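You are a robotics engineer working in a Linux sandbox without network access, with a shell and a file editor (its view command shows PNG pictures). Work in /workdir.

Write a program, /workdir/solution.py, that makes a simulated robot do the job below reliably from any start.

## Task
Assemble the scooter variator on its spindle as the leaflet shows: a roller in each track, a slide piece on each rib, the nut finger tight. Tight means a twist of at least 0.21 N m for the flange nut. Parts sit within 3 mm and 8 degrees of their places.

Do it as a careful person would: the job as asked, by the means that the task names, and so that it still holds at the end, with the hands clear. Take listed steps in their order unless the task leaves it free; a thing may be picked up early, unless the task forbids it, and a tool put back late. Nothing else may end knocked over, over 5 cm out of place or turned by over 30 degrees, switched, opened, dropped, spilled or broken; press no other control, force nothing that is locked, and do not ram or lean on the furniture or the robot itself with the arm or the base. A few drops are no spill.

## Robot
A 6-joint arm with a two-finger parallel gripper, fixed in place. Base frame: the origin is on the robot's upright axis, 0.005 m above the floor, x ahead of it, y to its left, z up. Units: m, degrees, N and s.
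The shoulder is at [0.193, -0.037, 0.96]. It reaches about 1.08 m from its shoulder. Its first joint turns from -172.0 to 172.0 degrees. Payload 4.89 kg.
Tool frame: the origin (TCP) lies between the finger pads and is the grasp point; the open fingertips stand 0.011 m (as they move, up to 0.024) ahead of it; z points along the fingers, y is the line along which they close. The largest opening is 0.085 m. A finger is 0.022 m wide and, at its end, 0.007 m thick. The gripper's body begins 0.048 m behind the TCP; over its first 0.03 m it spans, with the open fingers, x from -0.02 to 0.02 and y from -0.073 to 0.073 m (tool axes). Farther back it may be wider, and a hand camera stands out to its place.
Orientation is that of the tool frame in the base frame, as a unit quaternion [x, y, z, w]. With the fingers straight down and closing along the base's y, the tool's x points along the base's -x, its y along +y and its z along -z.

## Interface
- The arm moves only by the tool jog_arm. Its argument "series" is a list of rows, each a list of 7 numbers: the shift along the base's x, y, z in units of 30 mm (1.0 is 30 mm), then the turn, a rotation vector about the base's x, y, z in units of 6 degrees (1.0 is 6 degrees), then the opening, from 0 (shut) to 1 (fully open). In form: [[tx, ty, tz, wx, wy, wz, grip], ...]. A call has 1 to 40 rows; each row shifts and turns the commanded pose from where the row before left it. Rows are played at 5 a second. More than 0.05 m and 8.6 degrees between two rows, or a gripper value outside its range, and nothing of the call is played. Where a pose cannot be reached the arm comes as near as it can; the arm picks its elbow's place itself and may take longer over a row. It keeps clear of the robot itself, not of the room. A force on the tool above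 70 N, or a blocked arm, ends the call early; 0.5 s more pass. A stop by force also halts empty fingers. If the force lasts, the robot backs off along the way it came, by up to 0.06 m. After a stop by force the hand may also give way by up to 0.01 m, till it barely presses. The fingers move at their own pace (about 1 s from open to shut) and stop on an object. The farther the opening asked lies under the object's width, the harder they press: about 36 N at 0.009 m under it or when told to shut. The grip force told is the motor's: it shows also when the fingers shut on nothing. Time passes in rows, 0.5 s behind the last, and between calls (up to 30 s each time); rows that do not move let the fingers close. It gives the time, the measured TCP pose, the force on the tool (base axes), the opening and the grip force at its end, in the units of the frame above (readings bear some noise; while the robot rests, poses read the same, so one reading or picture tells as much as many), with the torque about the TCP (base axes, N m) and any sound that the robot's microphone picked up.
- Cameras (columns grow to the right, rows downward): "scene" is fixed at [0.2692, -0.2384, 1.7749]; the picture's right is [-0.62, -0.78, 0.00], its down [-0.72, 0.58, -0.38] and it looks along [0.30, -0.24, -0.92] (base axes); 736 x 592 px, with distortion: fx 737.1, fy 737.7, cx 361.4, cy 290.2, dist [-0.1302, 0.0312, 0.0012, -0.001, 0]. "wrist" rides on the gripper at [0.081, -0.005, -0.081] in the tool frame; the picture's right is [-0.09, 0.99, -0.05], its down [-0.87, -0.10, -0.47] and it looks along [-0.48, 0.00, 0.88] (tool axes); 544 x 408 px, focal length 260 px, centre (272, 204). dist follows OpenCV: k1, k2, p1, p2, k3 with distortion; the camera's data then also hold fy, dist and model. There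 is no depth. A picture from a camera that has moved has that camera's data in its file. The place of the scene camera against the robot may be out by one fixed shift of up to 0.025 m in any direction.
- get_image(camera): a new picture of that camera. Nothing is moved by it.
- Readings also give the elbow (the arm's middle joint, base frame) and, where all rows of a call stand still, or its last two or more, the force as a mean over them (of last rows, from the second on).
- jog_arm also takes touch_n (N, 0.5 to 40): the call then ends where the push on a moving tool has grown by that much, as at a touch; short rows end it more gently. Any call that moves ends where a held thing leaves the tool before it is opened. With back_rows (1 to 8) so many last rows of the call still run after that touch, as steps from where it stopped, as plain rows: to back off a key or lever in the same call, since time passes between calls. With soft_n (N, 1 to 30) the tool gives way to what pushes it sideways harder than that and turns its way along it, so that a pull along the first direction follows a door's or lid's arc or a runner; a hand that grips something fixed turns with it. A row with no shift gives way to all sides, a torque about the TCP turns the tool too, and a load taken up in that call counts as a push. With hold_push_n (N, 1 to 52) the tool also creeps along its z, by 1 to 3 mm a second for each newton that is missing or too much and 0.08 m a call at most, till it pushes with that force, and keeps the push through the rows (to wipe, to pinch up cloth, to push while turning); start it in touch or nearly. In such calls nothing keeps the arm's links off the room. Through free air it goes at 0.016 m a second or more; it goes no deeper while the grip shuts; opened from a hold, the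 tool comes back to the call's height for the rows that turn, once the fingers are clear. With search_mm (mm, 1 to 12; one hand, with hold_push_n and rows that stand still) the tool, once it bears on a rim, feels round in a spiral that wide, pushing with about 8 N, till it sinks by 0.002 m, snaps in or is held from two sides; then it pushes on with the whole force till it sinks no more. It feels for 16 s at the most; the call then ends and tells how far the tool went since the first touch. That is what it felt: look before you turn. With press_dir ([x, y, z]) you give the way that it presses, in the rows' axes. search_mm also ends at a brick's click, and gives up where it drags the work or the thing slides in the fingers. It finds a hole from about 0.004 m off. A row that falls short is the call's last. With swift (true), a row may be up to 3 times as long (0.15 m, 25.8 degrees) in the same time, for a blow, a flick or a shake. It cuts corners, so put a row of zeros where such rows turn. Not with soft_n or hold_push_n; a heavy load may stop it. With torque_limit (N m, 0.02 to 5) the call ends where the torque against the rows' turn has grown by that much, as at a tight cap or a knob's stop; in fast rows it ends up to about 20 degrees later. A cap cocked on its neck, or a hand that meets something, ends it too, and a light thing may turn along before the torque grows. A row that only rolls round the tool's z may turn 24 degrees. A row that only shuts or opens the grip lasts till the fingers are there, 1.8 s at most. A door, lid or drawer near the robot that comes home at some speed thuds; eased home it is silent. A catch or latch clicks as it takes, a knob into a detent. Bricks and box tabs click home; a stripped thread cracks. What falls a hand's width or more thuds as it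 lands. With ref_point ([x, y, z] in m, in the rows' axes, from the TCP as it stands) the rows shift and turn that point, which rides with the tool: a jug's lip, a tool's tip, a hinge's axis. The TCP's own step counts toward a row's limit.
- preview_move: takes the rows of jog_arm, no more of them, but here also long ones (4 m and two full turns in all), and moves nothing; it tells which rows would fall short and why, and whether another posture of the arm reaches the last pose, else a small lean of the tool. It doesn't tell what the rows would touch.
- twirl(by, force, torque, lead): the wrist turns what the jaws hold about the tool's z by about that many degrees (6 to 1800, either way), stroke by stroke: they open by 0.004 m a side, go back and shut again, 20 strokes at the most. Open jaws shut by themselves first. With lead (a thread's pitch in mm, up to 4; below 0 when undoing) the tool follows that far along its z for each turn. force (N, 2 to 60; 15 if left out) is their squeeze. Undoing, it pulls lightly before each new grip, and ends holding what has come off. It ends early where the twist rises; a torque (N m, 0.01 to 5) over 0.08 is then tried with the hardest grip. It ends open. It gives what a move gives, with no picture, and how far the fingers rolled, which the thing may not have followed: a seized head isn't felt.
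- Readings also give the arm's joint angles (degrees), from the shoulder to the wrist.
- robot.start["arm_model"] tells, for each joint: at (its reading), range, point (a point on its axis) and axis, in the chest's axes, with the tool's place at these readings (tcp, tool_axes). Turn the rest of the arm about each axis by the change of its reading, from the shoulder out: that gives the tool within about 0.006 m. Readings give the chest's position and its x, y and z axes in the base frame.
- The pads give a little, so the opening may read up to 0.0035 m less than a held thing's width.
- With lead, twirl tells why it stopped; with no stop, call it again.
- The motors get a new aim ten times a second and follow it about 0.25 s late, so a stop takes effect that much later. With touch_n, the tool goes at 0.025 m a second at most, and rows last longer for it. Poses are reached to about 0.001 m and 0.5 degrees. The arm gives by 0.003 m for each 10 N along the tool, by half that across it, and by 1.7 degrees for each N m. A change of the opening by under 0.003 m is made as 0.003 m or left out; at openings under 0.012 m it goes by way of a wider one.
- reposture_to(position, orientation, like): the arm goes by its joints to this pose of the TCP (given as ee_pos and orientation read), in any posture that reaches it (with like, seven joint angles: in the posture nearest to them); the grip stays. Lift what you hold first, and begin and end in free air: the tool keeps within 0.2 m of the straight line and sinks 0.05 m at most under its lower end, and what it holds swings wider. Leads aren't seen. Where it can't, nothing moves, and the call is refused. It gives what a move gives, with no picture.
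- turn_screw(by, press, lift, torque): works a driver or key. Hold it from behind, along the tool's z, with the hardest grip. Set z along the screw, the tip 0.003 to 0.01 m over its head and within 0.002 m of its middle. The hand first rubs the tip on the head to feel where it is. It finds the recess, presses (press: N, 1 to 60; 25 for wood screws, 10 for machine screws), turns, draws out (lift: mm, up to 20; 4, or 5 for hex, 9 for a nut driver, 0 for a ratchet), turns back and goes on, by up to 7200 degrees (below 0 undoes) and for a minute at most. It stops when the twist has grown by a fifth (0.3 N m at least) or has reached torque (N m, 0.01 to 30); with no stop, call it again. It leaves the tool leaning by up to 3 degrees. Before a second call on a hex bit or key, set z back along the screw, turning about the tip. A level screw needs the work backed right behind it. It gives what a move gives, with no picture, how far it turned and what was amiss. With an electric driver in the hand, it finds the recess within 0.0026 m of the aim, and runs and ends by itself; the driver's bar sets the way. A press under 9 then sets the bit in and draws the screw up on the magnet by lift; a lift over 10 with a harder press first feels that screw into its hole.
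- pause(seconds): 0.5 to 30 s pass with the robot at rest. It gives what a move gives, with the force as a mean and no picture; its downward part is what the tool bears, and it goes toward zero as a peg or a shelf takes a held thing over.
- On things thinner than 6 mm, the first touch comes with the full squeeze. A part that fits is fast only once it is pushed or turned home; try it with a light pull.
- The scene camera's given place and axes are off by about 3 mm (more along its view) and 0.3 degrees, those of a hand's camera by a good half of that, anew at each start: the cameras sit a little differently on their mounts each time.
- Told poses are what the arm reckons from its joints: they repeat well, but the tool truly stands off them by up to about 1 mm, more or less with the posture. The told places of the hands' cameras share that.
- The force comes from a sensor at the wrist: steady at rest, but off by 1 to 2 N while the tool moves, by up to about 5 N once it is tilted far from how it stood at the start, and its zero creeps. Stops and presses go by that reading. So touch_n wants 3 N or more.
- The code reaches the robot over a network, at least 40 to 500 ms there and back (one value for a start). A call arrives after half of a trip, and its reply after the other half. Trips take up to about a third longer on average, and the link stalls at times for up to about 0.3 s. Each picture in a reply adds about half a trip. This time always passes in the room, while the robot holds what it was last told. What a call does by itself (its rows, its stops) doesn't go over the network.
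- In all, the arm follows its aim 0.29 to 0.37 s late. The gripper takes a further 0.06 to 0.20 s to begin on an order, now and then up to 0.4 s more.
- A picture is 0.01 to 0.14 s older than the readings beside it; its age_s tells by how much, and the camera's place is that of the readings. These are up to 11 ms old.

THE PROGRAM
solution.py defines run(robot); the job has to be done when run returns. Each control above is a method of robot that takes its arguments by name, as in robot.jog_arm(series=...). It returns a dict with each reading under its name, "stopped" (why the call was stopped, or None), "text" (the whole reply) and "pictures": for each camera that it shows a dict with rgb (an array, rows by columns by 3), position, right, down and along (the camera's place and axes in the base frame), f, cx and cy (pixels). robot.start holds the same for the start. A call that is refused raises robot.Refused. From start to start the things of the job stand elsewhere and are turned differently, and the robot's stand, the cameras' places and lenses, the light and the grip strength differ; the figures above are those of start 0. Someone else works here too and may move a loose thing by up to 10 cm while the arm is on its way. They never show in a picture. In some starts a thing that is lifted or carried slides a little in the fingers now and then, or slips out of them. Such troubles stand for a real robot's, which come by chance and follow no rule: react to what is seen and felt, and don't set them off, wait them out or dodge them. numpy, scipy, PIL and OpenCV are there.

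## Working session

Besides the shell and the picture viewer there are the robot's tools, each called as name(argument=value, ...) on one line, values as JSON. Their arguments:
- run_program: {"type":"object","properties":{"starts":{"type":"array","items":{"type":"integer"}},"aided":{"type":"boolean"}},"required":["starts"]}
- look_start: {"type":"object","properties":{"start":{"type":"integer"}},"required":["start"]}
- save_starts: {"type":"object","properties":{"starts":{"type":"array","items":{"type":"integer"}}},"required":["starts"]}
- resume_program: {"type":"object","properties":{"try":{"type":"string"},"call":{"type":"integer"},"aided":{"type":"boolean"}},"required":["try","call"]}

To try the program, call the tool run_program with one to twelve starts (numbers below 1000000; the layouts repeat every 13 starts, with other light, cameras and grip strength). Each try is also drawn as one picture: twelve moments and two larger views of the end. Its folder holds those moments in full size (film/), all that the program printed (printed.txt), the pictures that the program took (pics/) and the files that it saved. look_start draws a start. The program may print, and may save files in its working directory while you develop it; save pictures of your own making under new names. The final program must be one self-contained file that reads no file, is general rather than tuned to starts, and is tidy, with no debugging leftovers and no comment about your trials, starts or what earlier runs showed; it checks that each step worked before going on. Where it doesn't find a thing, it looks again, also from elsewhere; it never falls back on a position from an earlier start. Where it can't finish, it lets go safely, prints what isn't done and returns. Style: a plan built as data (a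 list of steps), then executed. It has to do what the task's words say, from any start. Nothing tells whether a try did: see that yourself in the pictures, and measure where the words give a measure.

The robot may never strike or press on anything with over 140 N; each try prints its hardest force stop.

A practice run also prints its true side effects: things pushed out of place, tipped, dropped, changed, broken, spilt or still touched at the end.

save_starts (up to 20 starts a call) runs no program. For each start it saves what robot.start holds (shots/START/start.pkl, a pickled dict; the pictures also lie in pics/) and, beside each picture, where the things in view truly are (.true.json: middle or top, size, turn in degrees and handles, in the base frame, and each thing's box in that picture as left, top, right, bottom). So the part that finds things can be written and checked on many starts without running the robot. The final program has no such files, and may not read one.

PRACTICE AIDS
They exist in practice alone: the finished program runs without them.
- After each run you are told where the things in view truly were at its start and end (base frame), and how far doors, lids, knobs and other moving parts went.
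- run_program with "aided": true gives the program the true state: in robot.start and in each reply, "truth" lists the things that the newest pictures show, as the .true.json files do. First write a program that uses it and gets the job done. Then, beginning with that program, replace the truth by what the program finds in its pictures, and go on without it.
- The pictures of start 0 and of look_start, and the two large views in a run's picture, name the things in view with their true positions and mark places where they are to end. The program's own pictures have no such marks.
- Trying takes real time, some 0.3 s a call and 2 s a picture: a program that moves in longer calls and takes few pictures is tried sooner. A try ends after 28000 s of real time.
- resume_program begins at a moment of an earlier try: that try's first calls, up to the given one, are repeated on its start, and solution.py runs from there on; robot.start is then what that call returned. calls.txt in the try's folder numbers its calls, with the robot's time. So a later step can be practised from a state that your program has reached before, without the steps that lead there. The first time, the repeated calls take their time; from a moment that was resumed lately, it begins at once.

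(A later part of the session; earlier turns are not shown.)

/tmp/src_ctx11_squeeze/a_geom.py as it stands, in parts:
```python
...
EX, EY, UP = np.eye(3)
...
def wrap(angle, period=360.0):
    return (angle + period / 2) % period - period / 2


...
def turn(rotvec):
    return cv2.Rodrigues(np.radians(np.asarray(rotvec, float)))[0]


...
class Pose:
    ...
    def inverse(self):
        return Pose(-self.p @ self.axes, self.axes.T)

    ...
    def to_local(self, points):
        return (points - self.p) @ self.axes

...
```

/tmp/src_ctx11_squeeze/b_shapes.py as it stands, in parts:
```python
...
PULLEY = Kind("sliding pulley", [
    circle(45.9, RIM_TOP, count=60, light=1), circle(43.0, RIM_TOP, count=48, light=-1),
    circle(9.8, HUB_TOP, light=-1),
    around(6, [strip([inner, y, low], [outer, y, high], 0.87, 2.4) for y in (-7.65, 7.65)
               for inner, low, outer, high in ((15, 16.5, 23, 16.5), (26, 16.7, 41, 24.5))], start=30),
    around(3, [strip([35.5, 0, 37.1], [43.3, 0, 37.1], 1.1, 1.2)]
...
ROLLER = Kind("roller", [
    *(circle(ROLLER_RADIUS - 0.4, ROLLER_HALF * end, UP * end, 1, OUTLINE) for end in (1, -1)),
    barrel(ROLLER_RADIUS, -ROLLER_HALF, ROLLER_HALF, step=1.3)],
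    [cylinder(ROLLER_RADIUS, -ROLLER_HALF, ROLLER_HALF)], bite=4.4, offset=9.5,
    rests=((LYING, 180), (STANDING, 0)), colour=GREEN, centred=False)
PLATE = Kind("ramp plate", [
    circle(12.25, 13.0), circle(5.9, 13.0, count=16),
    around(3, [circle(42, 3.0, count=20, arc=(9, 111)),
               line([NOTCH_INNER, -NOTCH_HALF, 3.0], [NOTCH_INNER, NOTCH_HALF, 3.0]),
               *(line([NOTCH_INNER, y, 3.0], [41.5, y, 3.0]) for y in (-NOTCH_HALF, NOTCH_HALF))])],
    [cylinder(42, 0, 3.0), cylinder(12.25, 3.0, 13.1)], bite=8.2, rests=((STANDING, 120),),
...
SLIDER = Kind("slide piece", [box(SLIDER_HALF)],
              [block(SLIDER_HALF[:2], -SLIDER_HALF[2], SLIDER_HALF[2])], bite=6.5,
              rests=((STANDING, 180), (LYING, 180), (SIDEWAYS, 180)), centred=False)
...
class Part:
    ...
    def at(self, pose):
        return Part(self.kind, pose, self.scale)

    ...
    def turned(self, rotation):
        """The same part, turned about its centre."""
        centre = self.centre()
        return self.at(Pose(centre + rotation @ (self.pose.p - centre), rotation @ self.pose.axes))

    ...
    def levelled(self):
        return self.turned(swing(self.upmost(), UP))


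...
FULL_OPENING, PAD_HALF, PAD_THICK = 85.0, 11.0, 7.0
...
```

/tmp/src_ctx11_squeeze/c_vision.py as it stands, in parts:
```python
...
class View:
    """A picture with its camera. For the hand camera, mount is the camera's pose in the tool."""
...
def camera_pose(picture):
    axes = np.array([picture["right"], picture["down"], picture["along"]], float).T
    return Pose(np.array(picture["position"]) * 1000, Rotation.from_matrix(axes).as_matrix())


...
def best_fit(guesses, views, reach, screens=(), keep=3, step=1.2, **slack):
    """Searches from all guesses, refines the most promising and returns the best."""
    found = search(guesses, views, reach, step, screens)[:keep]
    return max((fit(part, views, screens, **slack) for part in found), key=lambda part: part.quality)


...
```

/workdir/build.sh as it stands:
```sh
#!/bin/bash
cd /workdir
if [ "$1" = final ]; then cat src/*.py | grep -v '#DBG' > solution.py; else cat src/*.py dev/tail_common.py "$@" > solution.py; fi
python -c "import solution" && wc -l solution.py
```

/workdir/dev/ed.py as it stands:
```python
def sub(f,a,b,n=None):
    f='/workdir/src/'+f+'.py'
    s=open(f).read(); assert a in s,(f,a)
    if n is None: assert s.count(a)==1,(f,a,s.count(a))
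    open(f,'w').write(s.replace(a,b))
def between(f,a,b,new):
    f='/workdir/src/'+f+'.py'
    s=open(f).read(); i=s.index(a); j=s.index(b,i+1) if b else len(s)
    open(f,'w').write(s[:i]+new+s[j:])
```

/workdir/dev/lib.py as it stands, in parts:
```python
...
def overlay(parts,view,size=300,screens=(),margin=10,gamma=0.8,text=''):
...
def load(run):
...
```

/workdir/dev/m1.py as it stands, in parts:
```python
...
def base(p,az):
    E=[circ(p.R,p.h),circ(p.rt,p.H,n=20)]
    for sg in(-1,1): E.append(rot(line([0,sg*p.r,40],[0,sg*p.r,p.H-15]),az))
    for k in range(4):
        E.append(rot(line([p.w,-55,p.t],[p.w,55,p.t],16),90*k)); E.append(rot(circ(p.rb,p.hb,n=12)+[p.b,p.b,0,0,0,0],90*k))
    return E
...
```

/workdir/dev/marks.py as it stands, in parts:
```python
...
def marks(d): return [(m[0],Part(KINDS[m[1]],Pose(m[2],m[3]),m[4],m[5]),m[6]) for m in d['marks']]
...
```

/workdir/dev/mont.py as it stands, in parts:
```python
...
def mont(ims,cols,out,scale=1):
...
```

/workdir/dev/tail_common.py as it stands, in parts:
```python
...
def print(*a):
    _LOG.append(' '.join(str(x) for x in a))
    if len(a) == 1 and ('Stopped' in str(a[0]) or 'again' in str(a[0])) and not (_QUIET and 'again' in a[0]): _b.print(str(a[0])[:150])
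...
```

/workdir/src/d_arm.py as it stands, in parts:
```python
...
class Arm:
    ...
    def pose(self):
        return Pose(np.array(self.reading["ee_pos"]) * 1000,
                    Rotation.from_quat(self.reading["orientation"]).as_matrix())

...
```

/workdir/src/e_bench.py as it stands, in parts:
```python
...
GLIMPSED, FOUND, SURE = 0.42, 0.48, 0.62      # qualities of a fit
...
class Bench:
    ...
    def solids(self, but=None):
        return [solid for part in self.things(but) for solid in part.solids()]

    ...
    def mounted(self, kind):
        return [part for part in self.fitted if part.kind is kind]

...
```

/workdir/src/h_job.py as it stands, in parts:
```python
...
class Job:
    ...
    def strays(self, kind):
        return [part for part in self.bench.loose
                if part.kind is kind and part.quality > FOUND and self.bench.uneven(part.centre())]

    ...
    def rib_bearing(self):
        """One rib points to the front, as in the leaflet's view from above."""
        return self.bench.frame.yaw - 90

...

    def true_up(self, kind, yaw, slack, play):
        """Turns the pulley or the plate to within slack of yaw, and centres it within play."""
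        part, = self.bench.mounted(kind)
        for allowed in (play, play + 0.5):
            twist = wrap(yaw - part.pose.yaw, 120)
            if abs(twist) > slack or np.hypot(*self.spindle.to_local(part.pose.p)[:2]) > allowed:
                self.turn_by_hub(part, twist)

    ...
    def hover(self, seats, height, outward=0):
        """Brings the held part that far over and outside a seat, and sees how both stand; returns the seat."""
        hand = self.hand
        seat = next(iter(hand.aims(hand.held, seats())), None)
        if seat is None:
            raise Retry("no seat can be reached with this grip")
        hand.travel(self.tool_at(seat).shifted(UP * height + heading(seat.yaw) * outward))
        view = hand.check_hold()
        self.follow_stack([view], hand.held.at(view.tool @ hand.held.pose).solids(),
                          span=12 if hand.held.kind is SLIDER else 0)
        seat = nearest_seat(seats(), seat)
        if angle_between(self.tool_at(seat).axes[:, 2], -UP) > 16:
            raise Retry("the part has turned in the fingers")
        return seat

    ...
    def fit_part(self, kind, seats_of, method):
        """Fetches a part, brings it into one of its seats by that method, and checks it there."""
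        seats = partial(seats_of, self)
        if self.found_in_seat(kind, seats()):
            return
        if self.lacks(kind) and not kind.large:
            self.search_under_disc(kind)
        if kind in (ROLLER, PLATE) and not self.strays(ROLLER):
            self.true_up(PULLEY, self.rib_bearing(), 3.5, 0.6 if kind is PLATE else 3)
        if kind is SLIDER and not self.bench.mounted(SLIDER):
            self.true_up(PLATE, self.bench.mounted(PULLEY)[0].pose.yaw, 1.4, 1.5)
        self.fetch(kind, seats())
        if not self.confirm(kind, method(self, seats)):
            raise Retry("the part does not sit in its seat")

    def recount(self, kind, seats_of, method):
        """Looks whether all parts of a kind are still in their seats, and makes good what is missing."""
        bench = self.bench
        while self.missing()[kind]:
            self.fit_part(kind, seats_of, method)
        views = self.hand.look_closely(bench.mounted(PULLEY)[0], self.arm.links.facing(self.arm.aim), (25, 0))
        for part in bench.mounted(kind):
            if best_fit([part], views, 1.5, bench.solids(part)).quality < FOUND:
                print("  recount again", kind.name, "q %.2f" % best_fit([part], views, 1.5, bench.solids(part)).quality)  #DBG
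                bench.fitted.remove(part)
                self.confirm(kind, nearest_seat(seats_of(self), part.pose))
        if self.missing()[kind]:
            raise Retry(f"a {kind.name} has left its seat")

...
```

View /workdir/v/c.png

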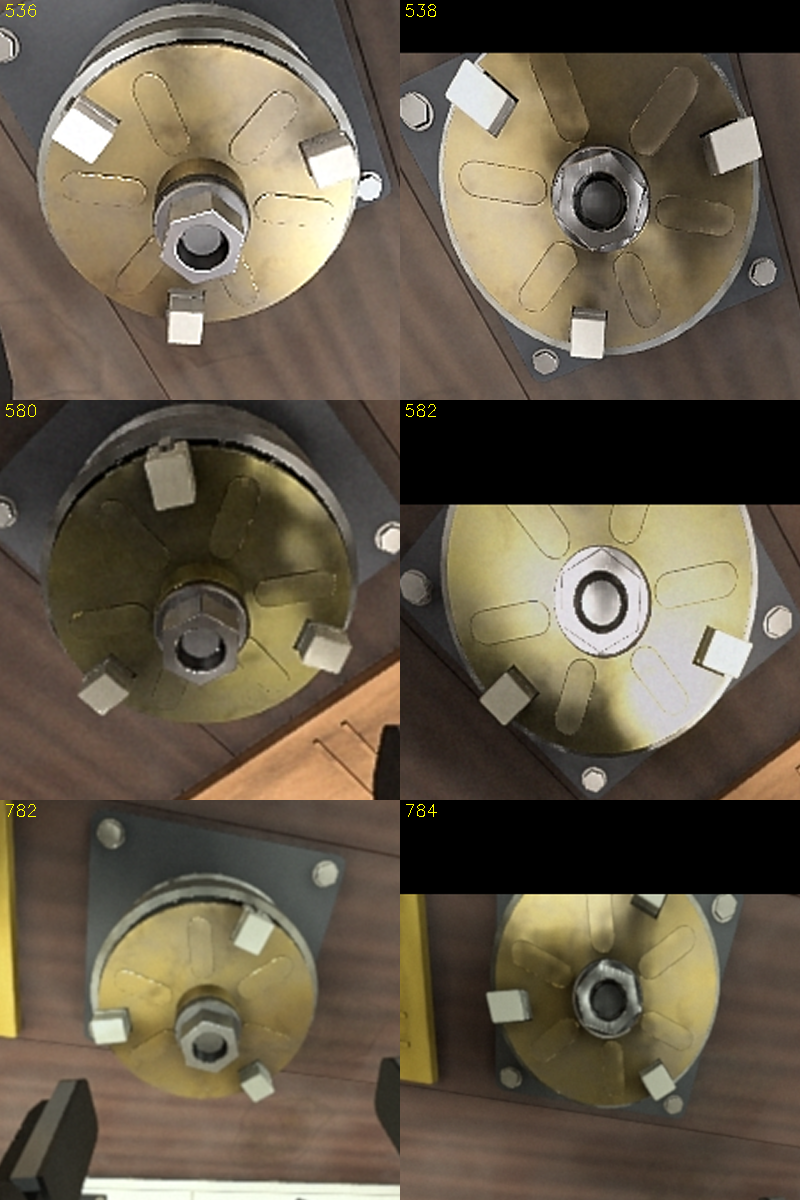

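```bash
cd /workdir && python - <<'E'
import glob,os,json,numpy as np
run='runs/063_start162'
calls=[(int(l.split()[0]),l.split()[1]) for l in open(run+'/calls.txt') if 'get_image' in l]
pics=sorted(glob.glob(run+'/pics/*.png'),key=lambda f:int(os.path.basename(f).split('_')[0]))[-len(calls):]
out=[]
for (c,t),f in zip(calls,pics):
    j=json.load(open(f[:-4]+'.json')); cam=j.get('camera',j)
    d=np.array([.853,.228,.81])-cam['position']
    if float(t)>600 and np.linalg.norm(d)<.22 and d@cam['along']/np.linalg.norm(d)>.8: out.append(f'{c}@{float(t):.0f}')
print(' '.join(out))
E
```

```text
314@649 322@663 324@666 326@672 337@692 354@715 360@722 372@737 378@744 392@762 406@780 413@788 427@807 441@825 473@889 491@914 497@921 511@939 515@943 527@958 531@963 538@971 543@977 551@987 589@1070 606@1096 621@1125 630@1140 632@1142 712@1312 720@1326 722@1328 724@1333 726@1335 740@1366 752@1384 754@1386 756@1392 760@1399 771@1423 782@1574 784@1576
```

```bash
cd /workdir/dev && Z=320 C=5 M=62 python crop.py 063_start162 0.853 0.228 0.82 324 337 354 360 372 378 392 406 413 427 441 473 491 497 511 527 543 551 621 630
```

```text
(no output)
```

View /workdir/v/a.png

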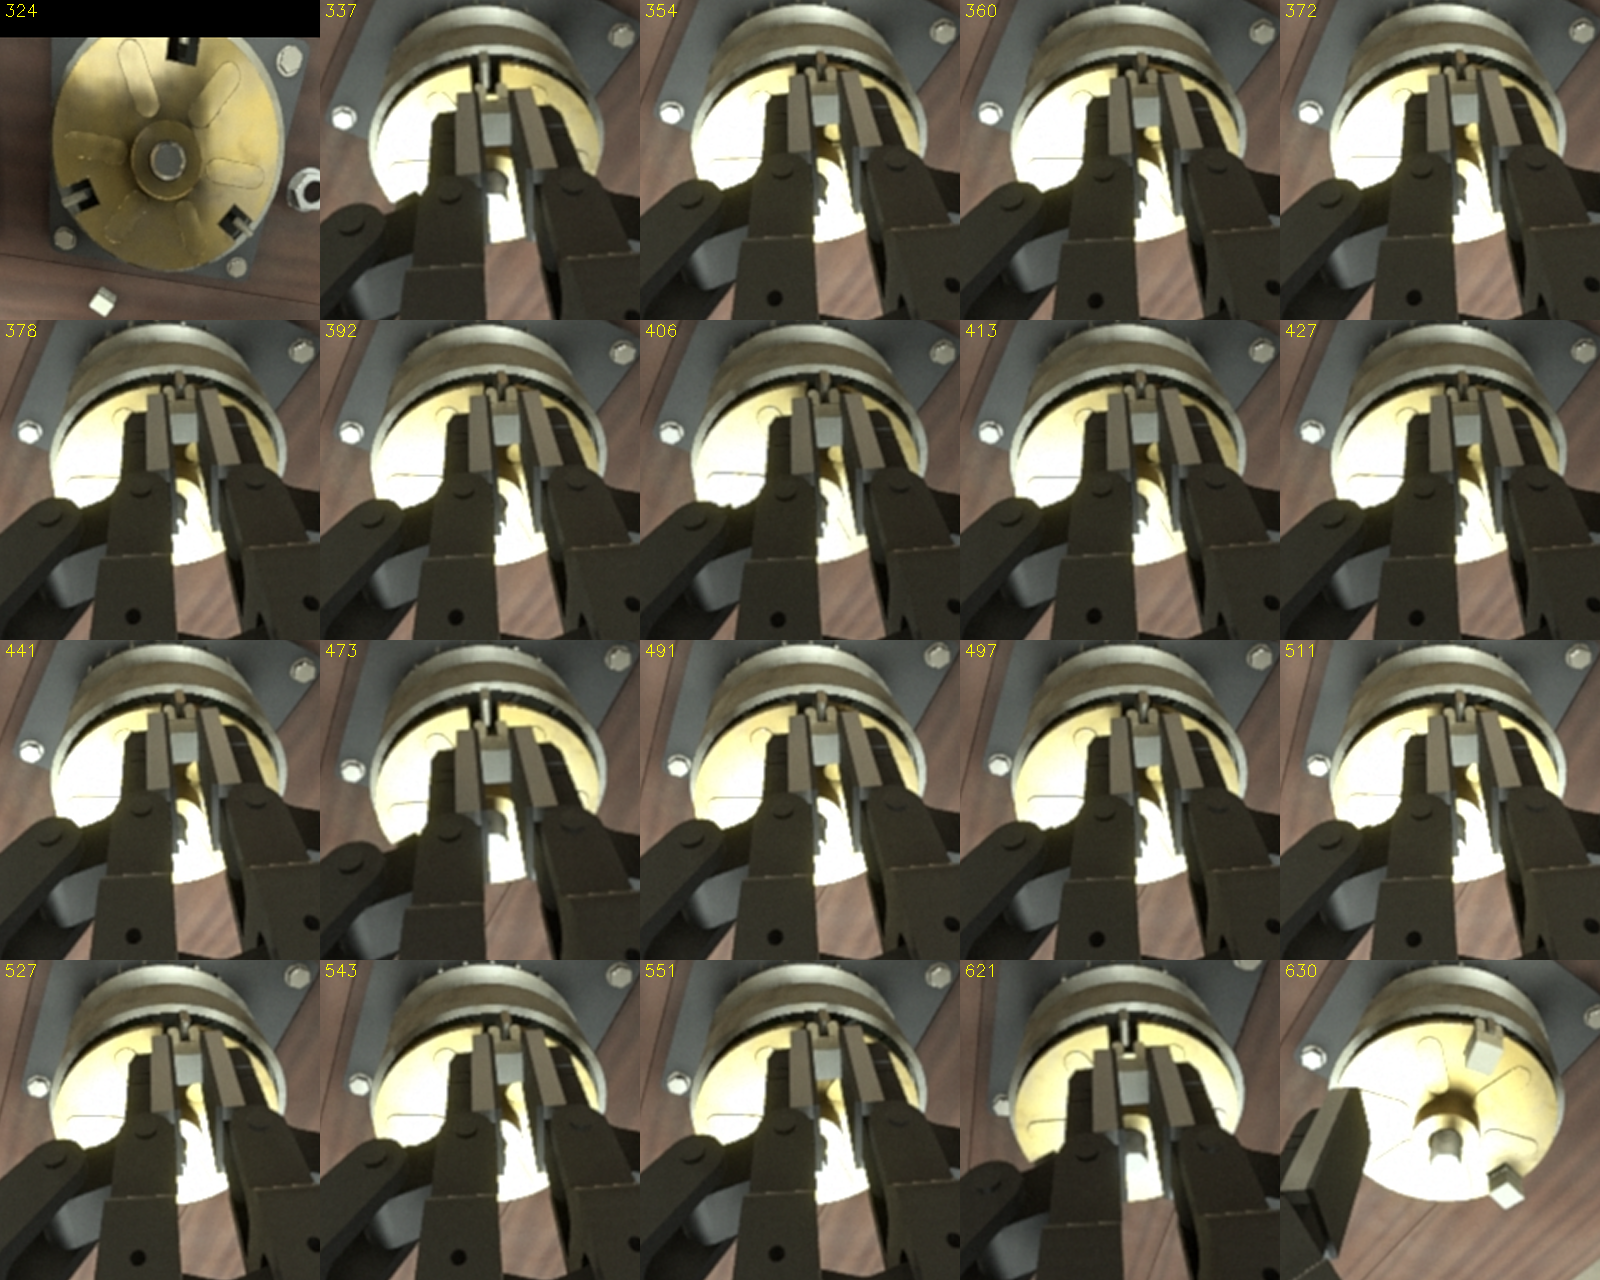

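```bash
cd /workdir && ./build.sh && cd dev && Z=400 C=4 M=16 python crop.py 063_start162 0.878 0.253 0.827 337 354 360 372 473 491 551 621
```

```text
2332 solution.py
```

View /workdir/v/a.png

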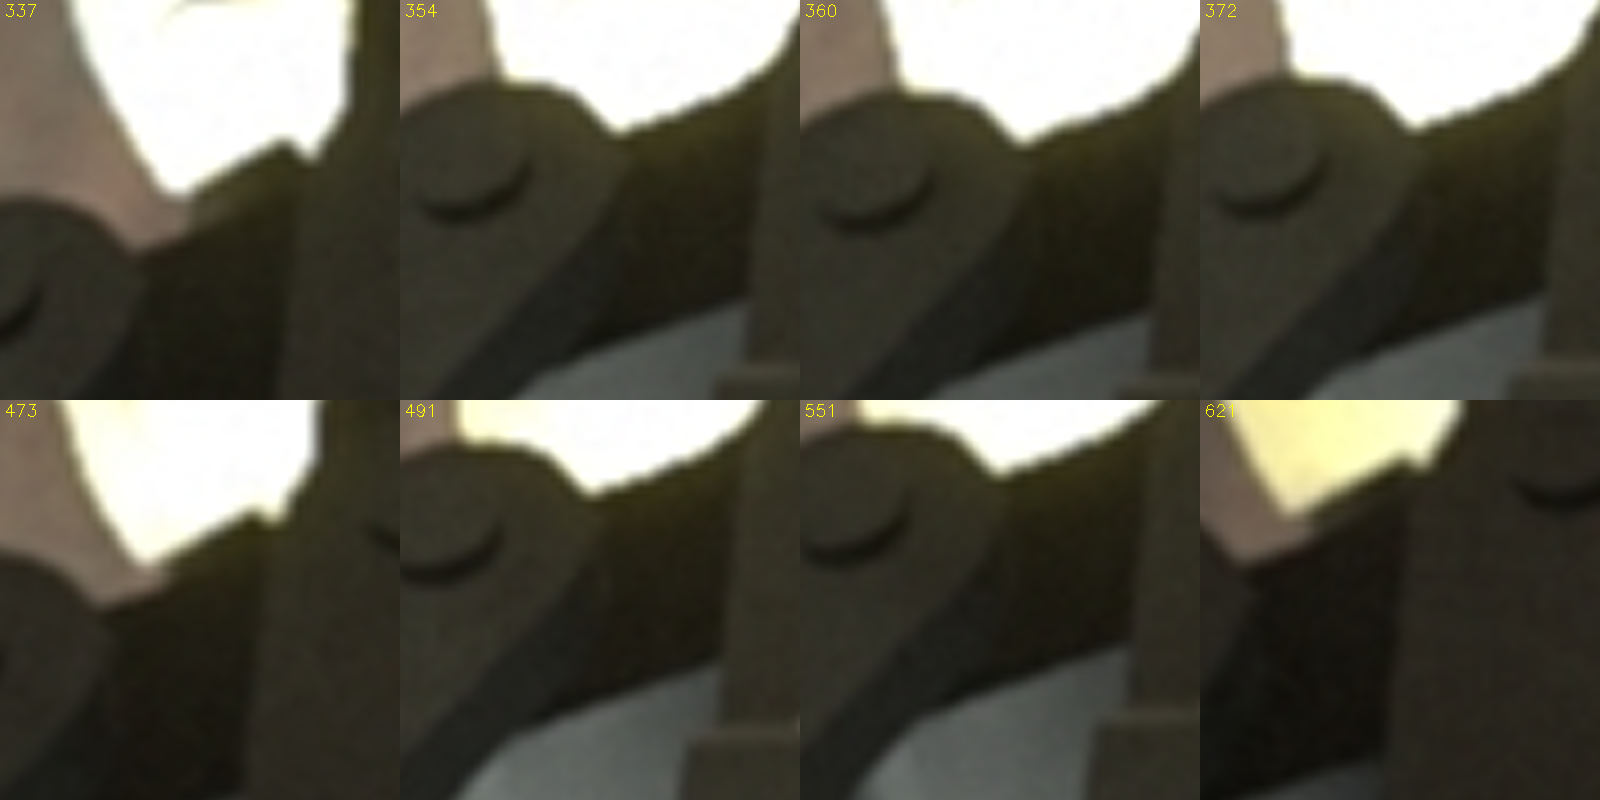

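run_program(starts=[162])

```text
start 162: the program ran to its end; ended at 1073 s after 480 calls; force stops 0; side effects: none; picture: runs/064_start162/film.png
truly, at the start (base frame, m): steel drive bush middle [0.717, 0.271, 0.764], turned -63.0 degrees; sliding pulley middle [0.754, 0.411, 0.766], turned 13.0 degrees; green roller middle [0.686, -0.066, 0.755], turned 65.0 degrees; green roller middle [0.748, 0.211, 0.755], turned 94.0 degrees; green roller middle [0.99, -0.016, 0.755], turned -35.0 degrees; green roller middle [0.673, 0.125, 0.755], turned -59.0 degrees; green roller middle [0.665, 0.011, 0.755], turned 128.0 degrees; green roller middle [0.703, 0.241, 0.755], turned -120.0 degrees; gold ramp plate middle [0.907, 0.385, 0.754], turned -102.0 degrees; white slide piece middle [0.659, 0.214, 0.755], turned -134.0 degrees; white slide piece middle [0.823, -0.061, 0.755], turned -144.0 degrees; white slide piece middle [0.938, 0.19, 0.755], turned -126.0 degrees; black thrust washer middle [0.85, 0.026, 0.76], turned -76.0 degrees; flange nut middle [0.865, 0.311, 0.753], turned 120.0 degrees
truly, at the end (base frame, m): sliding pulley middle [0.853, 0.228, 0.805], turned 23.0 degrees; gold ramp plate middle [0.853, 0.228, 0.826], turned -97.0 degrees; white slide piece middle [0.875, 0.257, 0.824], turned 53.0 degrees; white slide piece middle [0.816, 0.232, 0.824], turned 173.0 degrees; white slide piece middle [0.867, 0.194, 0.824], turned -67.0 degrees; black thrust washer middle [0.853, 0.228, 0.834], turned -63.0 degrees; flange nut middle [0.853, 0.228, 0.842], turned -112.0 degrees; scooter variator leaflet middle [1.119, 0.228, 0.87], turned -91.0 degrees
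ramp plate over the ribs: the part slipped out of the fingers; trying again
```

```bash
cd /workdir/dev && Z=400 C=4 M=15 python crop.py 063_start162 0.865 0.194 0.832 337 354 360 372 473 491 551 621; grep -A12 "pick slide.*True" ../runs/064_start162/log.txt | grep -v "^inspect\|slot" | cut -c1-150 | head -40
```

```text
pick slide piece final True lean [ 0. -0.  0.] roll 51 open 17.7 tips 9.8 
  left 0.2 width 9.5 view 88 q 0.32 before [-0.26  0.22 25.8 ] after [-0.71  0.   25.8 ] dyaw -0.2
  in hand 89 [0.08 0.   1.03] [-0.    1.25  0.24] q 0.25 0.56 px 1.2 open 9.5 
      plate [ 0.03 -0.13] 0.0 q 0.77
     pulley [-0.03 -0.08] -0.0 q 0.63
  notch off [ 0.01 -0.05]
  bears, left 0.92 [-1.19  0.14  0.92] stopped in row 7: the force on
      plate [-0.63 -0.5 ] 0.1 q 0.78
     pulley [-0.06 -0.24] -0.1 q 0.70
  confirm OK  piece [90, 91] q 0.71 [-0.19  1.26 -0.64] lean 1.6 r 35.3 z 74.7 t 725.1
pick slide piece final True lean [-0. -0.  0.] roll 51 open 17.7 tips 9.7 
  left -0.3 width 9.5 view 94 q 0.47 before [-0.07 -0.17 25.42] after [ 0.11  0.   25.43] dyaw 0.0
  in hand 95 [0.15 0.   0.  ] [-0.   -1.97  0.06] q 0.40 0.52 px 0.4 open 9.5 
      plate [-0.51 -1.01] 0.4 q 0.63
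     pulley [-0.05 -0.22] -0.1 q 0.71
  notch off [ 0.81 -0.08]
  bears, left 5.40 [-1.47  0.11  5.4 ] stopped in row 6: the force on
  bears, left 0.40 [0.75 0.07 0.4 ] stopped in row 5: the force on
      plate [-0.11  0.53] 0.2 q 0.73
     pulley [-0.04 -0.3 ] 0.3 q 0.61
  confirm OK  piece [96, 97] q 0.81 [-0.7  -0.24 -0.52] lean 2.4 r 37.5 z 74.8 t 782.9
pick slide piece final True lean [ 0. -0.  0.] roll 38 open 17.7 tips 9.4 
  left -0.0 width 9.5 view 100 q 0.40 before [ 0.35  0.21 25.72] after [-0.12  0.   25.72] dyaw 0.5
  in hand 101 [ 0.02 -0.    2.65] [-0.    2.67 -0.01] q 0.01 0.53 px 2.8 open 9.5 SLID
      plate [-0.94 -0.1 ] -0.8 q 0.66
     pulley [-0.18 -0.64] -0.3 q 0.65
  notch off [ 0.92 -0.36]
  bears, left -0.42 [-0.92 -0.67 -0.42] stopped in row 7: the force on
      plate [ 0.42 -0.43] 0.0 q 0.69
     pulley [ 0.27 -0.66] -0.4 q 0.56
  confirm OK  piece [102, 103] q 0.77 [-0.04 -1.1  -0.45] lean 3.3 r 35.5 z 74.9 t 826.7
  bedded [0.   0.   0.15] 2.4 [21.47 54.78 13.08]
pick thrust washer final True lean [0. 0. 0.] roll 3 open 33.3 tips 10.8 
```

View /workdir/v/a.png

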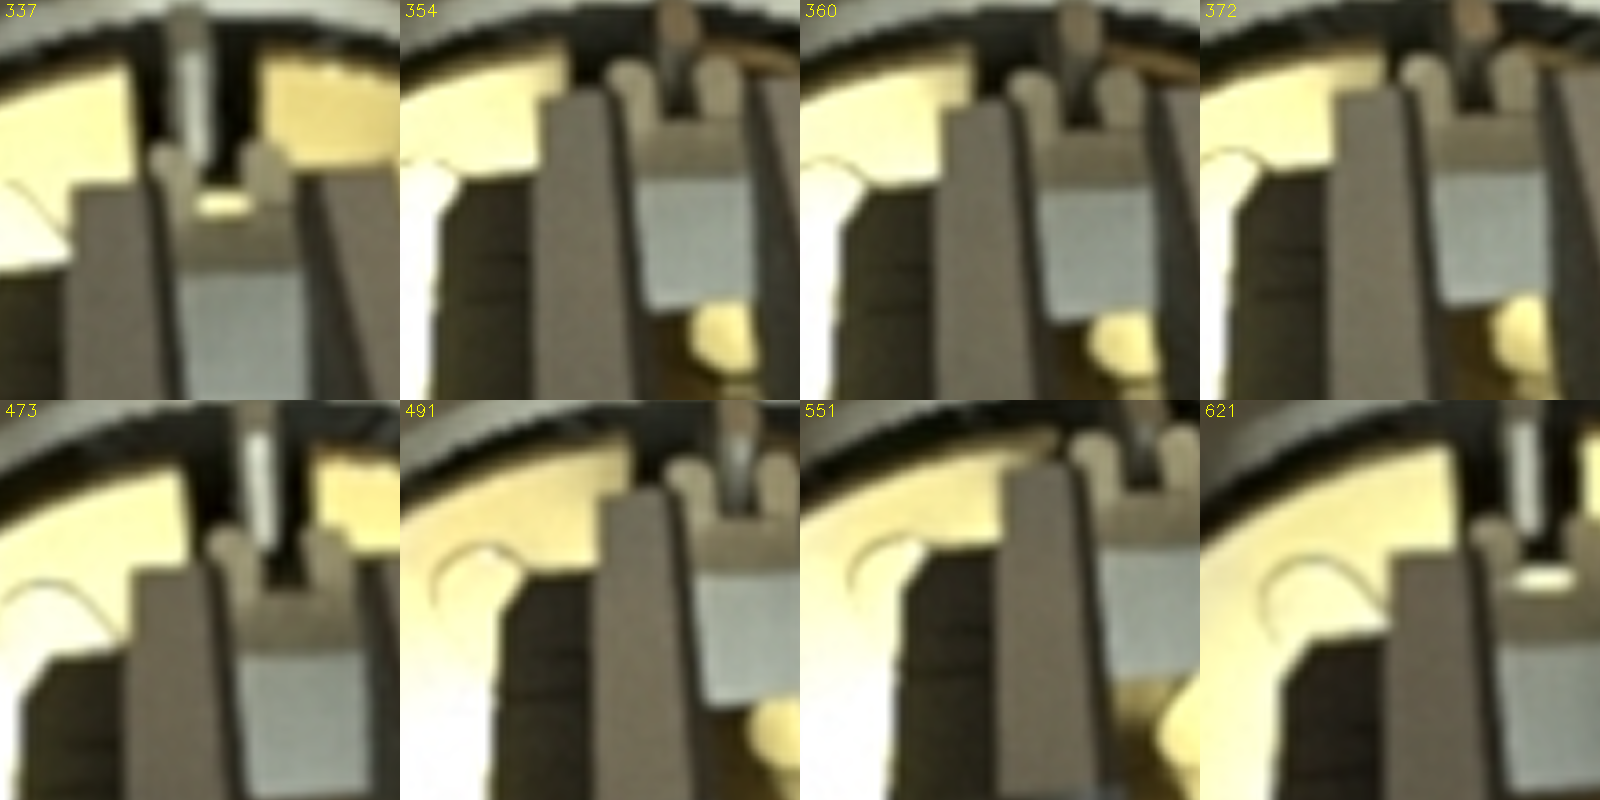

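```bash
cd /workdir && cat dev/tail_common.py | head -70; cat dev/marks.py | head -30; grep -n "def best_fit" -A32 src/c_vision.py; grep -n "^def fit" -A50 src/c_vision.py
```

```text
# ---------------------------------------------------------------- DEV ONLY
import pickle as _pickle, time as _time, traceback as _tb
np.set_printoptions(suppress=True, linewidth=170, precision=2)
VIEWS = []
_look = Arm.look
def _logged_look(self):
    v = _look(self); v.index = len(VIEWS)
    VIEWS.append(dict(rgb=cv2.imencode('.png', v.rgb)[1], f=float(v.focal[0]), told=(v.told.p, v.told.axes), tool=(v.tool.p, v.tool.axes), opening=self.opening,
                      mount=(self.mount.p, self.mount.axes), clock=self.reading['clock'], truth=self.reading.get('truth')))
    return v
Arm.look = _logged_look
def _dump(**extra):
    _pickle.dump(dict(views=VIEWS, **extra), open('views.pkl', 'wb'))
_JOB = []; MARKS = []; _SETTLE = []
def _mark(tag, part, views):
    MARKS.append((tag, part.kind.name, part.pose.p, part.pose.axes, part.scale, part.quality, [v.index for v in views]))
def _after_survey(job): pass
_run = run
import builtins as _b
_LOG = []
def print(*a):
    _LOG.append(' '.join(str(x) for x in a))
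    if len(a) == 1 and ('Stopped' in str(a[0]) or 'again' in str(a[0])) and not (_QUIET and 'again' in a[0]): _b.print(str(a[0])[:150])
def run(robot):
    t = _time.time()
    try:
        _run(robot)
    except Exception:
        _LOG.append(_tb.format_exc()); _b.print(_tb.format_exc()[-300:])
    finally:
        job = _JOB[0]; b = job.bench.base if job.bench else None
        _dump(truth=robot.start.get('truth'), marks=MARKS, mount=(job.arm.mount.p, job.arm.mount.axes), **(dict(base=(b.pose.p, b.pose.axes, b.scale)) if b else {}))
        _LOG.append('real %.0f s, cpu %.0f s' % (_time.time() - t, _time.process_time()))
        open('log.txt', 'w').write('\n'.join(_LOG) + '\n')
_ASIDE = [0] * 99
_call = Arm.call
_KEYS = set()
def _logged_call(self, control, aim=None, **a):
    r = _call(self, control, aim, **a)
    if not _KEYS: _KEYS.update(self.reading); _KEYS.update(['mean force', 'fingers rolled', 'strokes', 'truth', 'pictures'])
    for k in [k for k in set(self.reading) - _KEYS if not k.startswith(('stop', 'twirl'))]: print('   NOTE', k, str(self.reading[k])[:120], self.reading['clock'])
    if r and 'as much as was asked' not in r and control != 'twirl': print('   STOP', r[:110], self.reading['clock'])
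    return r
Arm.call = _logged_call
def _cand(*a): pass
def _in_track(part, pulley):
    o = bearing(part.pose.p - pulley.pose.p); t = o + wrap(pulley.pose.yaw + 30 - o, 60); rib = np.sign(wrap(pulley.pose.yaw - t, 120))
    fr = Pose(pulley.pose.p, turn(UP * t)); a = part.pose.axes[:, 2] @ fr.axes
    return np.r_[fr.to_local(part.pose.p) * [1, rib, 1], a * np.sign(a[2]) * [1, rib, 1]].round(2)
_QUIET = False
from lib import *
KINDS={k.name:k for k in (BUSH,PULLEY,ROLLER,PLATE,SLIDER,WASHER,NUT,BASE)}
def marks(d): return [(m[0],Part(KINDS[m[1]],Pose(m[2],m[3]),m[4],m[5]),m[6]) for m in d['marks']]
if __name__=='__main__':
    ims=[]; Z=int(os.environ.get('Z',260))
    for a in sys.argv[1:]:
        if 'start' in a: d=load(a); continue
        a=a.split('-')
        for i in range(int(a[0]),int(a[-1])+1):
            ms=[m for m in marks(d) if i in m[2]]
            if ms:
                tag,p,_=ms[0]; ims.append(overlay(p,d['views'][i],Z,margin=8 if p.kind.large else int(os.environ.get("M",30)),text=f'{i} {tag} {p.quality:.2f}'))
            else: ims.append(cv2.putText(cv2.resize(d['views'][i].rgb[...,::-1],(Z,Z*3//4)),str(i),(3,14),0,0.45,(0,255,255),1))
    mont(ims,min(5,len(ims)),'v/a.png')
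218:def best_fit(guesses, views, reach, screens=(), keep=3, step=1.2, **slack):
219-    """Searches from all guesses, refines the most promising and returns the best."""
220-    found = search(guesses, views, reach, step, screens)[:keep]
221-    return max((fit(part, views, screens, **slack) for part in found), key=lambda part: part.quality)
222-
223-
224-def peaks(score, spacing, count):
225-    """Indices of the highest local maxima of a map, best first."""
226-    score, found = score.astype(np.float32), []
227-    for _ in range(count):
228-        row, column = np.unravel_index(score.argmax(), score.shape)
229-        found.append((row, column))
230-        cv2.circle(score, (int(column), int(row)), int(spacing), float(score.min()), -1)
231-    return found
232-
233-
234-def ring_mean(image, inner, outer):
235-    """Each pixel's mean over the ring between two radii (pixels)."""
236-    span = np.arange(-int(outer), int(outer) + 1)
237-    radius = np.hypot(*np.meshgrid(span, span))
238-    kernel = ((radius >= inner) & (radius <= outer)).astype(np.float32)
239-    return cv2.filter2D(image.astype(np.float32), -1, kernel / kernel.sum())
240-
241-
242-def find_base(view, middle):
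243-    """The spindle base in a picture, at the height of that point and within the arm's reach of it."""
244-    cell = 4.0
245-    span = np.arange(-1000, 1000, cell)
246-    ground = middle + np.dstack(np.broadcast_arrays(*np.meshgrid(span, span), 0))
247-    pixels = view.project(ground + UP * 30)
248-    rgb, free = np.log(sample(view.rgb, pixels) + 10.0), sample(view.free, pixels, cv2.INTER_NEAREST) > 0
249-    rgb[~free] = np.median(rgb[free], 0)
250-    grey, blue = rgb.mean(2), rgb[..., 2] - rgb[..., 0]
184:def fit(guess, views, screens=(), shift=(5, 5, 0.7), twist=(0.01, 0.01, 10), growth=1e-5,
185-        frame=np.eye(3), spans=(3, 2, 1.5, 1.5, 1), mount=None):
186-    """Refines a part's pose on its edges in several views.
187-
188-    shift, twist (along frame's axes) and growth say how far the guess may be off. With mount,
189-    the hand camera's pose in the tool is refined too, in place.
190-    """
191-    part = guess.at(guess.pose)
192-    slack = np.r_[shift, np.radians(twist), growth, [] if mount is None else [3, 3, 0.001, .01, .01, .01]]
193-    gone = np.zeros(len(slack))
194-    for span in spans:
195-        matrix, vector = np.diag(slack ** -2.0), -gone / slack ** 2
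196-        for view in views:
197-            points, slopes, offsets, sure, weights = match_edges(part, view, span, screens)
198-            arms = points - part.pose.p
199-            rows = np.c_[slopes @ frame, np.cross(arms, slopes) @ frame, (arms * slopes).sum(1)]
200-            if mount is not None:
201-                rows = np.c_[rows, -slopes @ view.tool.axes,
202-                             -np.cross(points - view.camera.p, slopes) @ view.tool.axes]
203-            trusted = rows.T * (2 * weights * sure / (1 + (offsets / (0.45 * span)) ** 2))
204-            matrix += trusted @ rows
205-            vector += trusted @ offsets
206-        change = np.linalg.solve(matrix, vector)
207-        gone += change
208-        part.pose = Pose(part.pose.p + frame @ change[:3],
209-                         turn(np.degrees(frame @ change[3:6])) @ part.pose.axes)
210-        part.scale *= 1 + change[6]
211-        if mount is not None:
212-            mount.p = mount.p + change[7:10]
213-            mount.axes = turn(np.degrees(change[10:])) @ mount.axes
214-    part.quality = rate(part, views, screens)
215-    return part
216-
217-
218-def best_fit(guesses, views, reach, screens=(), keep=3, step=1.2, **slack):
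219-    """Searches from all guesses, refines the most promising and returns the best."""
220-    found = search(guesses, views, reach, step, screens)[:keep]
221-    return max((fit(part, views, screens, **slack) for part in found), key=lambda part: part.quality)
222-
223-
224-def peaks(score, spacing, count):
225-    """Indices of the highest local maxima of a map, best first."""
226-    score, found = score.astype(np.float32), []
227-    for _ in range(count):
228-        row, column = np.unravel_index(score.argmax(), score.shape)
229-        found.append((row, column))
230-        cv2.circle(score, (int(column), int(row)), int(spacing), float(score.min()), -1)
231-    return found
232-
233-
234-def ring_mean(image, inner, outer):
```

```bash
cd /workdir && cat dev/lib.py | head -50; grep -n "^class View" -A28 src/c_vision.py; grep -n "^def search" -A32 src/c_vision.py;  grep -h "notch off" runs/0{38,39,40}_*/log.txt | tr -d '[]' | awk '{print $4}' | sort -g | awk '{a[NR]=$1} END{print NR, a[1],a[2],a[3],a[4],a[int(NR/2)],a[NR-3],a[NR-2],a[NR-1],a[NR]}'
```

```text
import glob,sys,os,pickle,json,time
sys.path.insert(0,'/workdir')
exec(compile(''.join(open(f).read() for f in sorted(glob.glob('/workdir/src/*.py'))),'solution','exec'))
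from dev.mont import mont
from dev.cam import start,truth
np.set_printoptions(suppress=True,linewidth=160,precision=2)
def overlay(parts,view,size=300,screens=(),margin=10,gamma=0.8,text=''):
    if not isinstance(parts,list): parts=[parts]
    u=view.project(parts[0].hull()); c=(u.min(0)+u.max(0))/2; h=max(np.ptp(u,axis=0))/2+margin; z=size/2/h
    im=cv2.warpAffine(np.ascontiguousarray(view.rgb[...,::-1]),np.array([[z,0,(h-c[0])*z],[0,z,(h-c[1])*z]]),(size,size),flags=cv2.INTER_CUBIC)
    im=(255*(im/255)**gamma).astype(np.uint8)
    for p in parts:
        for q in (visible_edges(p,view,screens)[1]-c+h)*z: cv2.circle(im,(int(round(q[0])),int(round(q[1]))),1 if size>=250 else 0,(0,0,255),-1)
    cv2.putText(im,text,(3,14),0,0.45,(0,255,255),1)
    return im
def load(run):
    d=pickle.load(open(f'/workdir/runs/{run}/views.pkl','rb'))
    mount=Pose(*(d.get('mount') or d['views'][-1]['mount'])); vs=[]
    for x in d['views']:
        rgb=cv2.imdecode(x['rgb'],1); p,a=x['told']
        v=View(dict(rgb=rgb,f=x['f'],cx=272,cy=204,position=p/1000,right=a[:,0],down=a[:,1],along=a[:,2]),Pose(*x['tool']),mount,x['opening'])
        v.truth=x['truth']; v.clock=x['clock']; v.opening=x['opening']; v.index=len(vs); vs.append(v)
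    d['views']=vs; d['mount']=mount
    if 'base' in d: d['base']=Part(BASE,Pose(*d['base'][:2]),d['base'][2])
    return d
SURVEYS={s:('007' if s in (3,8) else '008')+f'_start{s}' for s in range(13)}
def _cand(*a): pass
14:class View:
15-    """A picture with its camera. For the hand camera, mount is the camera's pose in the tool."""
16-
17-    def __init__(self, picture, tool=None, mount=None, opening=FULL_OPENING):
18-        self.rgb = picture["rgb"]
19-        self.focal = np.array([picture["f"], picture.get("fy") or picture["f"]], float)
20-        self.middle = np.array([picture["cx"], picture["cy"]]) - 0.5
21-        self.distortion = picture.get("dist")
22-        self.told = camera_pose(picture)
23-        self.tool, self.mount = tool, mount
24-        self.free = np.zeros(self.rgb.shape[:2], np.uint8)
25-        self.free[3:-3, 3:-3] = 1
26-        if tool is not None:
27-            self._mask_fingers(opening)
28-
29-    @property
30-    def camera(self):
31-        return self.told if self.tool is None else self.tool @ self.mount
32-
33-    def _mask_fingers(self, opening):
34-        for side, slab in itertools.product((-1, 1), finger_slabs(opening)[:-1]):
35-            corners = [[x * (half + 1), side * y, z + 0.5] for z, half, inner, outer in slab
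36-                       for x in (-1, 1) for y in (inner - 1, outer + 1.5)]
37-            self.free = self.free_beside(self.tool.to_world(corners))
38-
39-    def free_beside(self, corners):
40-        """The picture's free area, less what a body with those corners covers."""
41-        return cv2.fillConvexPoly(self.free.copy(), cv2.convexHull(np.int32(self.project(corners).round())), 0)
42-
118:def search(guesses, views, reach, step, screens=()):
119-    """Slides each guess sideways to where its edges match best; returns them best first."""
120-    grid = np.arange(-int(reach / step), int(reach / step) + 1) * step
121-    shifts = np.array([[x, y, 0] for x in grid for y in grid if np.hypot(x, y) <= reach + 0.1])
122-    scores, weight = np.zeros((len(guesses), len(shifts))), np.zeros(len(guesses))
123-    centre = guesses[0].centre()
124-    for view in views:
125-        offsets = view.project(centre + shifts) - view.project(centre)
126-        if not view.shows(centre + shifts).any():
127-            continue
128-        gx, gy, corner = view.window(view.project(guesses[0].hull()), abs(offsets).max() + 30,
129-                                     guesses[0].kind.colour)
130-        directions = cv2.GaussianBlur(edge_field(gx, gy), (0, 0), 0.7)
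131-        for i, guess in enumerate(guesses):
132-            _, pixels, normals, weights, _ = visible_edges(guess, view, screens)
133-            if len(pixels):
134-                x, y = normals.T
135-                wanted = np.c_[x * x - y * y, 2 * x * y] * weights[:, None]
136-                found = sample(directions, pixels - corner + offsets[:, None])
137-                scores[i] += found.reshape(len(shifts), -1) @ wanted.ravel()
138-                weight[i] += weights.sum()
139-    scores /= weight[:, None] + 5
140-    found = [Part(g.kind, g.pose.shifted(shifts[s.argmax()]), g.scale, s.max())
141-             for g, s in zip(guesses, scores)]
142-    return sorted(found, key=lambda part: -part.quality)
143-
144-
145-def match_edges(part, view, span, screens):
146-    """Looks across each model edge for the picture's edge.
147-
148-    Returns the points, the pixels that each would move across its edge for a millimetre of
149-    shift, the offsets found (pixels), how sure each find is, and the samples' weights.
150-    """
99 -1.2 -0.9 -0.9 -0.89 -0.14 0.87 1.06 1.06 1.16
```

```bash
cd /workdir/dev && cat > t_plate.py <<'E'
from marks import *
d=load('064_start162'); v0=d['views'][0]; told_mount=v0.tool.inverse()@v0.told
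plate=[m[1] for m in marks(d) if m[0]=='confirm' and m[1].kind is PLATE][0].levelled()
pulley=[m[1] for m in marks(d) if m[0]=='confirm' and m[1].kind is PULLEY][0].levelled()
sl=[m for m in marks(d) if m[0]=='hold' and m[1].kind is SLIDER][0]; held=d['views'][sl[2][0]].tool.inverse()@sl[1].pose
run='/workdir/runs/063_start162'; base=d['base']
calls=[int(l.split()[0]) for l in open(run+'/calls.txt') if 'get_image' in l]
pics=sorted(glob.glob(run+'/pics/*.png'),key=lambda f:int(os.path.basename(f).split('_')[0]))[-len(calls):]
def view(c,op=FULL_OPENING):
    f=pics[calls.index(c)]; j=json.load(open(f[:-4]+'.json')); j=j.get('camera',j); j['rgb']=cv2.imread(f)[...,::-1].copy()
    return View(j,camera_pose(j)@told_mount.inverse(),d['mount'],op)
def follow(cs,op=FULL_OPENING):
    vs=[view(c,op) for c in cs]; scr=sl[1].at(vs[0].tool@held).solids() if op<20 else []; out=[]
    for part in (plate,pulley):
        turns=range(-12,13,2) if part is plate else wrap(plate.pose.yaw-part.pose.yaw,120)+np.arange(-8,9,2)
        seen=best_fit([part.turned(turn(UP*by)) for by in turns],vs,1.2,[*scr,*base.solids(),*(plate.solids() if part is pulley else [])],shift=(1,1,.01),twist=(.01,.01,3))
        if seen.quality>GLIMPSED: part.pose=seen.pose
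        out+=[base.pose.to_local(seen.pose.p),'%.1f q %.2f'%(wrap(seen.pose.yaw-base.pose.yaw+90,120),seen.quality)]
    print(cs,*out); return overlay([plate],vs[-1],500,scr,text=str(cs))
print([c for c in calls if 320<c<635])
ims=[follow([322,324]),follow([337],9.5),follow([c for c in calls if 448<c<462]),follow([473],9.5)]
mont(ims,2,'v/a.png')
E
python t_plate.py
```

```text
[322, 324, 326, 328, 334, 337, 354, 360, 372, 378, 392, 406, 413, 427, 441, 448, 450, 452, 454, 456, 458, 460, 462, 470, 473, 491, 497, 511, 515, 527, 531, 538, 543, 551, 560, 562, 564, 566, 568, 570, 572, 574, 576, 586, 589, 606, 608, 610, 612, 618, 621, 630, 632, 634]
[322, 324] [ 0.41  0.59 71.53] 0.5 q 0.79 [ 0.07 -0.24 39.1 ] 0.6 q 0.58
[337] [-0.27  0.01 71.53] -14.9 q 0.71 [-0.53 -0.13 39.1 ] -19.8 q 0.60
[450, 452, 454, 456, 458, 460] [-0.55  0.56 71.53] -6.2 q 0.75 [ 1.04 -0.1  39.1 ] -6.4 q 0.58
[473] [-0.67  0.1  71.53] -17.6 q 0.71 [ 0.84 -0.2  39.1 ] -6.3 q 0.69
```

View /workdir/v/a.png

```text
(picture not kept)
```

```bash
cd /workdir/dev && sed -i 's/turns=range(-12,13,2) if/turns=(range(-12,13,2) if op>20 else range(-2,3,2)) if/' t_plate.py && python t_plate.py | tail -4; python - <<'E'
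from ed import *
sub('h_job','span=12 if hand.held.kind is SLIDER else 0','span=2 if hand.held.kind is SLIDER else 0')
sub('h_job','''        if kind in (ROLLER, PLATE) and not self.strays(ROLLER):
            self.true_up(PULLEY, self.rib_bearing(), 3.5, 0.6 if kind is PLATE else 3)
        if kind is SLIDER and not self.bench.mounted(SLIDER):
            self.true_up(PLATE, self.bench.mounted(PULLEY)[0].pose.yaw, 1.4, 1.5)
''','''        self.straighten_stack(kind)
''')
sub('h_job','''    def true_up(self''','''    def straighten_stack(self, kind):
        """Sets the pulley and the plate right for parts of this kind. A slide piece couples the two."""
        if kind in (ROLLER, PLATE) and not self.strays(ROLLER):
            self.true_up(PULLEY, self.rib_bearing(), 3.5, 0.6 if kind is PLATE else 3)
        elif kind is SLIDER and self.bench.mounted(SLIDER):
            self.true_up(PLATE, self.rib_bearing(), 4.5, 3)
        elif kind is SLIDER:
            self.true_up(PLATE, self.bench.mounted(PULLEY)[0].pose.yaw, 1.4, 1.5)

    def true_up(self''')
sub('h_job','''            self.fit_part(kind, seats_of, method)
        views =''','''            self.fit_part(kind, seats_of, method)
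        self.straighten_stack(kind)
        views =''')
E
cat > tail_turn.py <<'E'
_rb = Job.rib_bearing
Job.rib_bearing = lambda self: _rb(self) + {0: -3, 1: 12, 2: 12, 3: 0}[len(self.bench.mounted(SLIDER))]
E
cd .. && ./build.sh dev/tail_turn.py
```

```text
[322, 324] [ 0.41  0.59 71.53] 0.5 q 0.79 [ 0.07 -0.24 39.1 ] 0.6 q 0.58
[337] [-0.25  0.03 71.53] 0.5 q 0.81 [-0.56 -0.14 39.1 ] 0.6 q 0.69
[450, 452, 454, 456, 458, 460] [-0.56  0.56 71.53] -6.2 q 0.76 [ 1.04 -0.1  39.1 ] -6.4 q 0.58
[473] [-0.64  0.13 71.53] -6.2 q 0.79 [ 0.84 -0.2  39.1 ] -6.3 q 0.70
2341 solution.py
```

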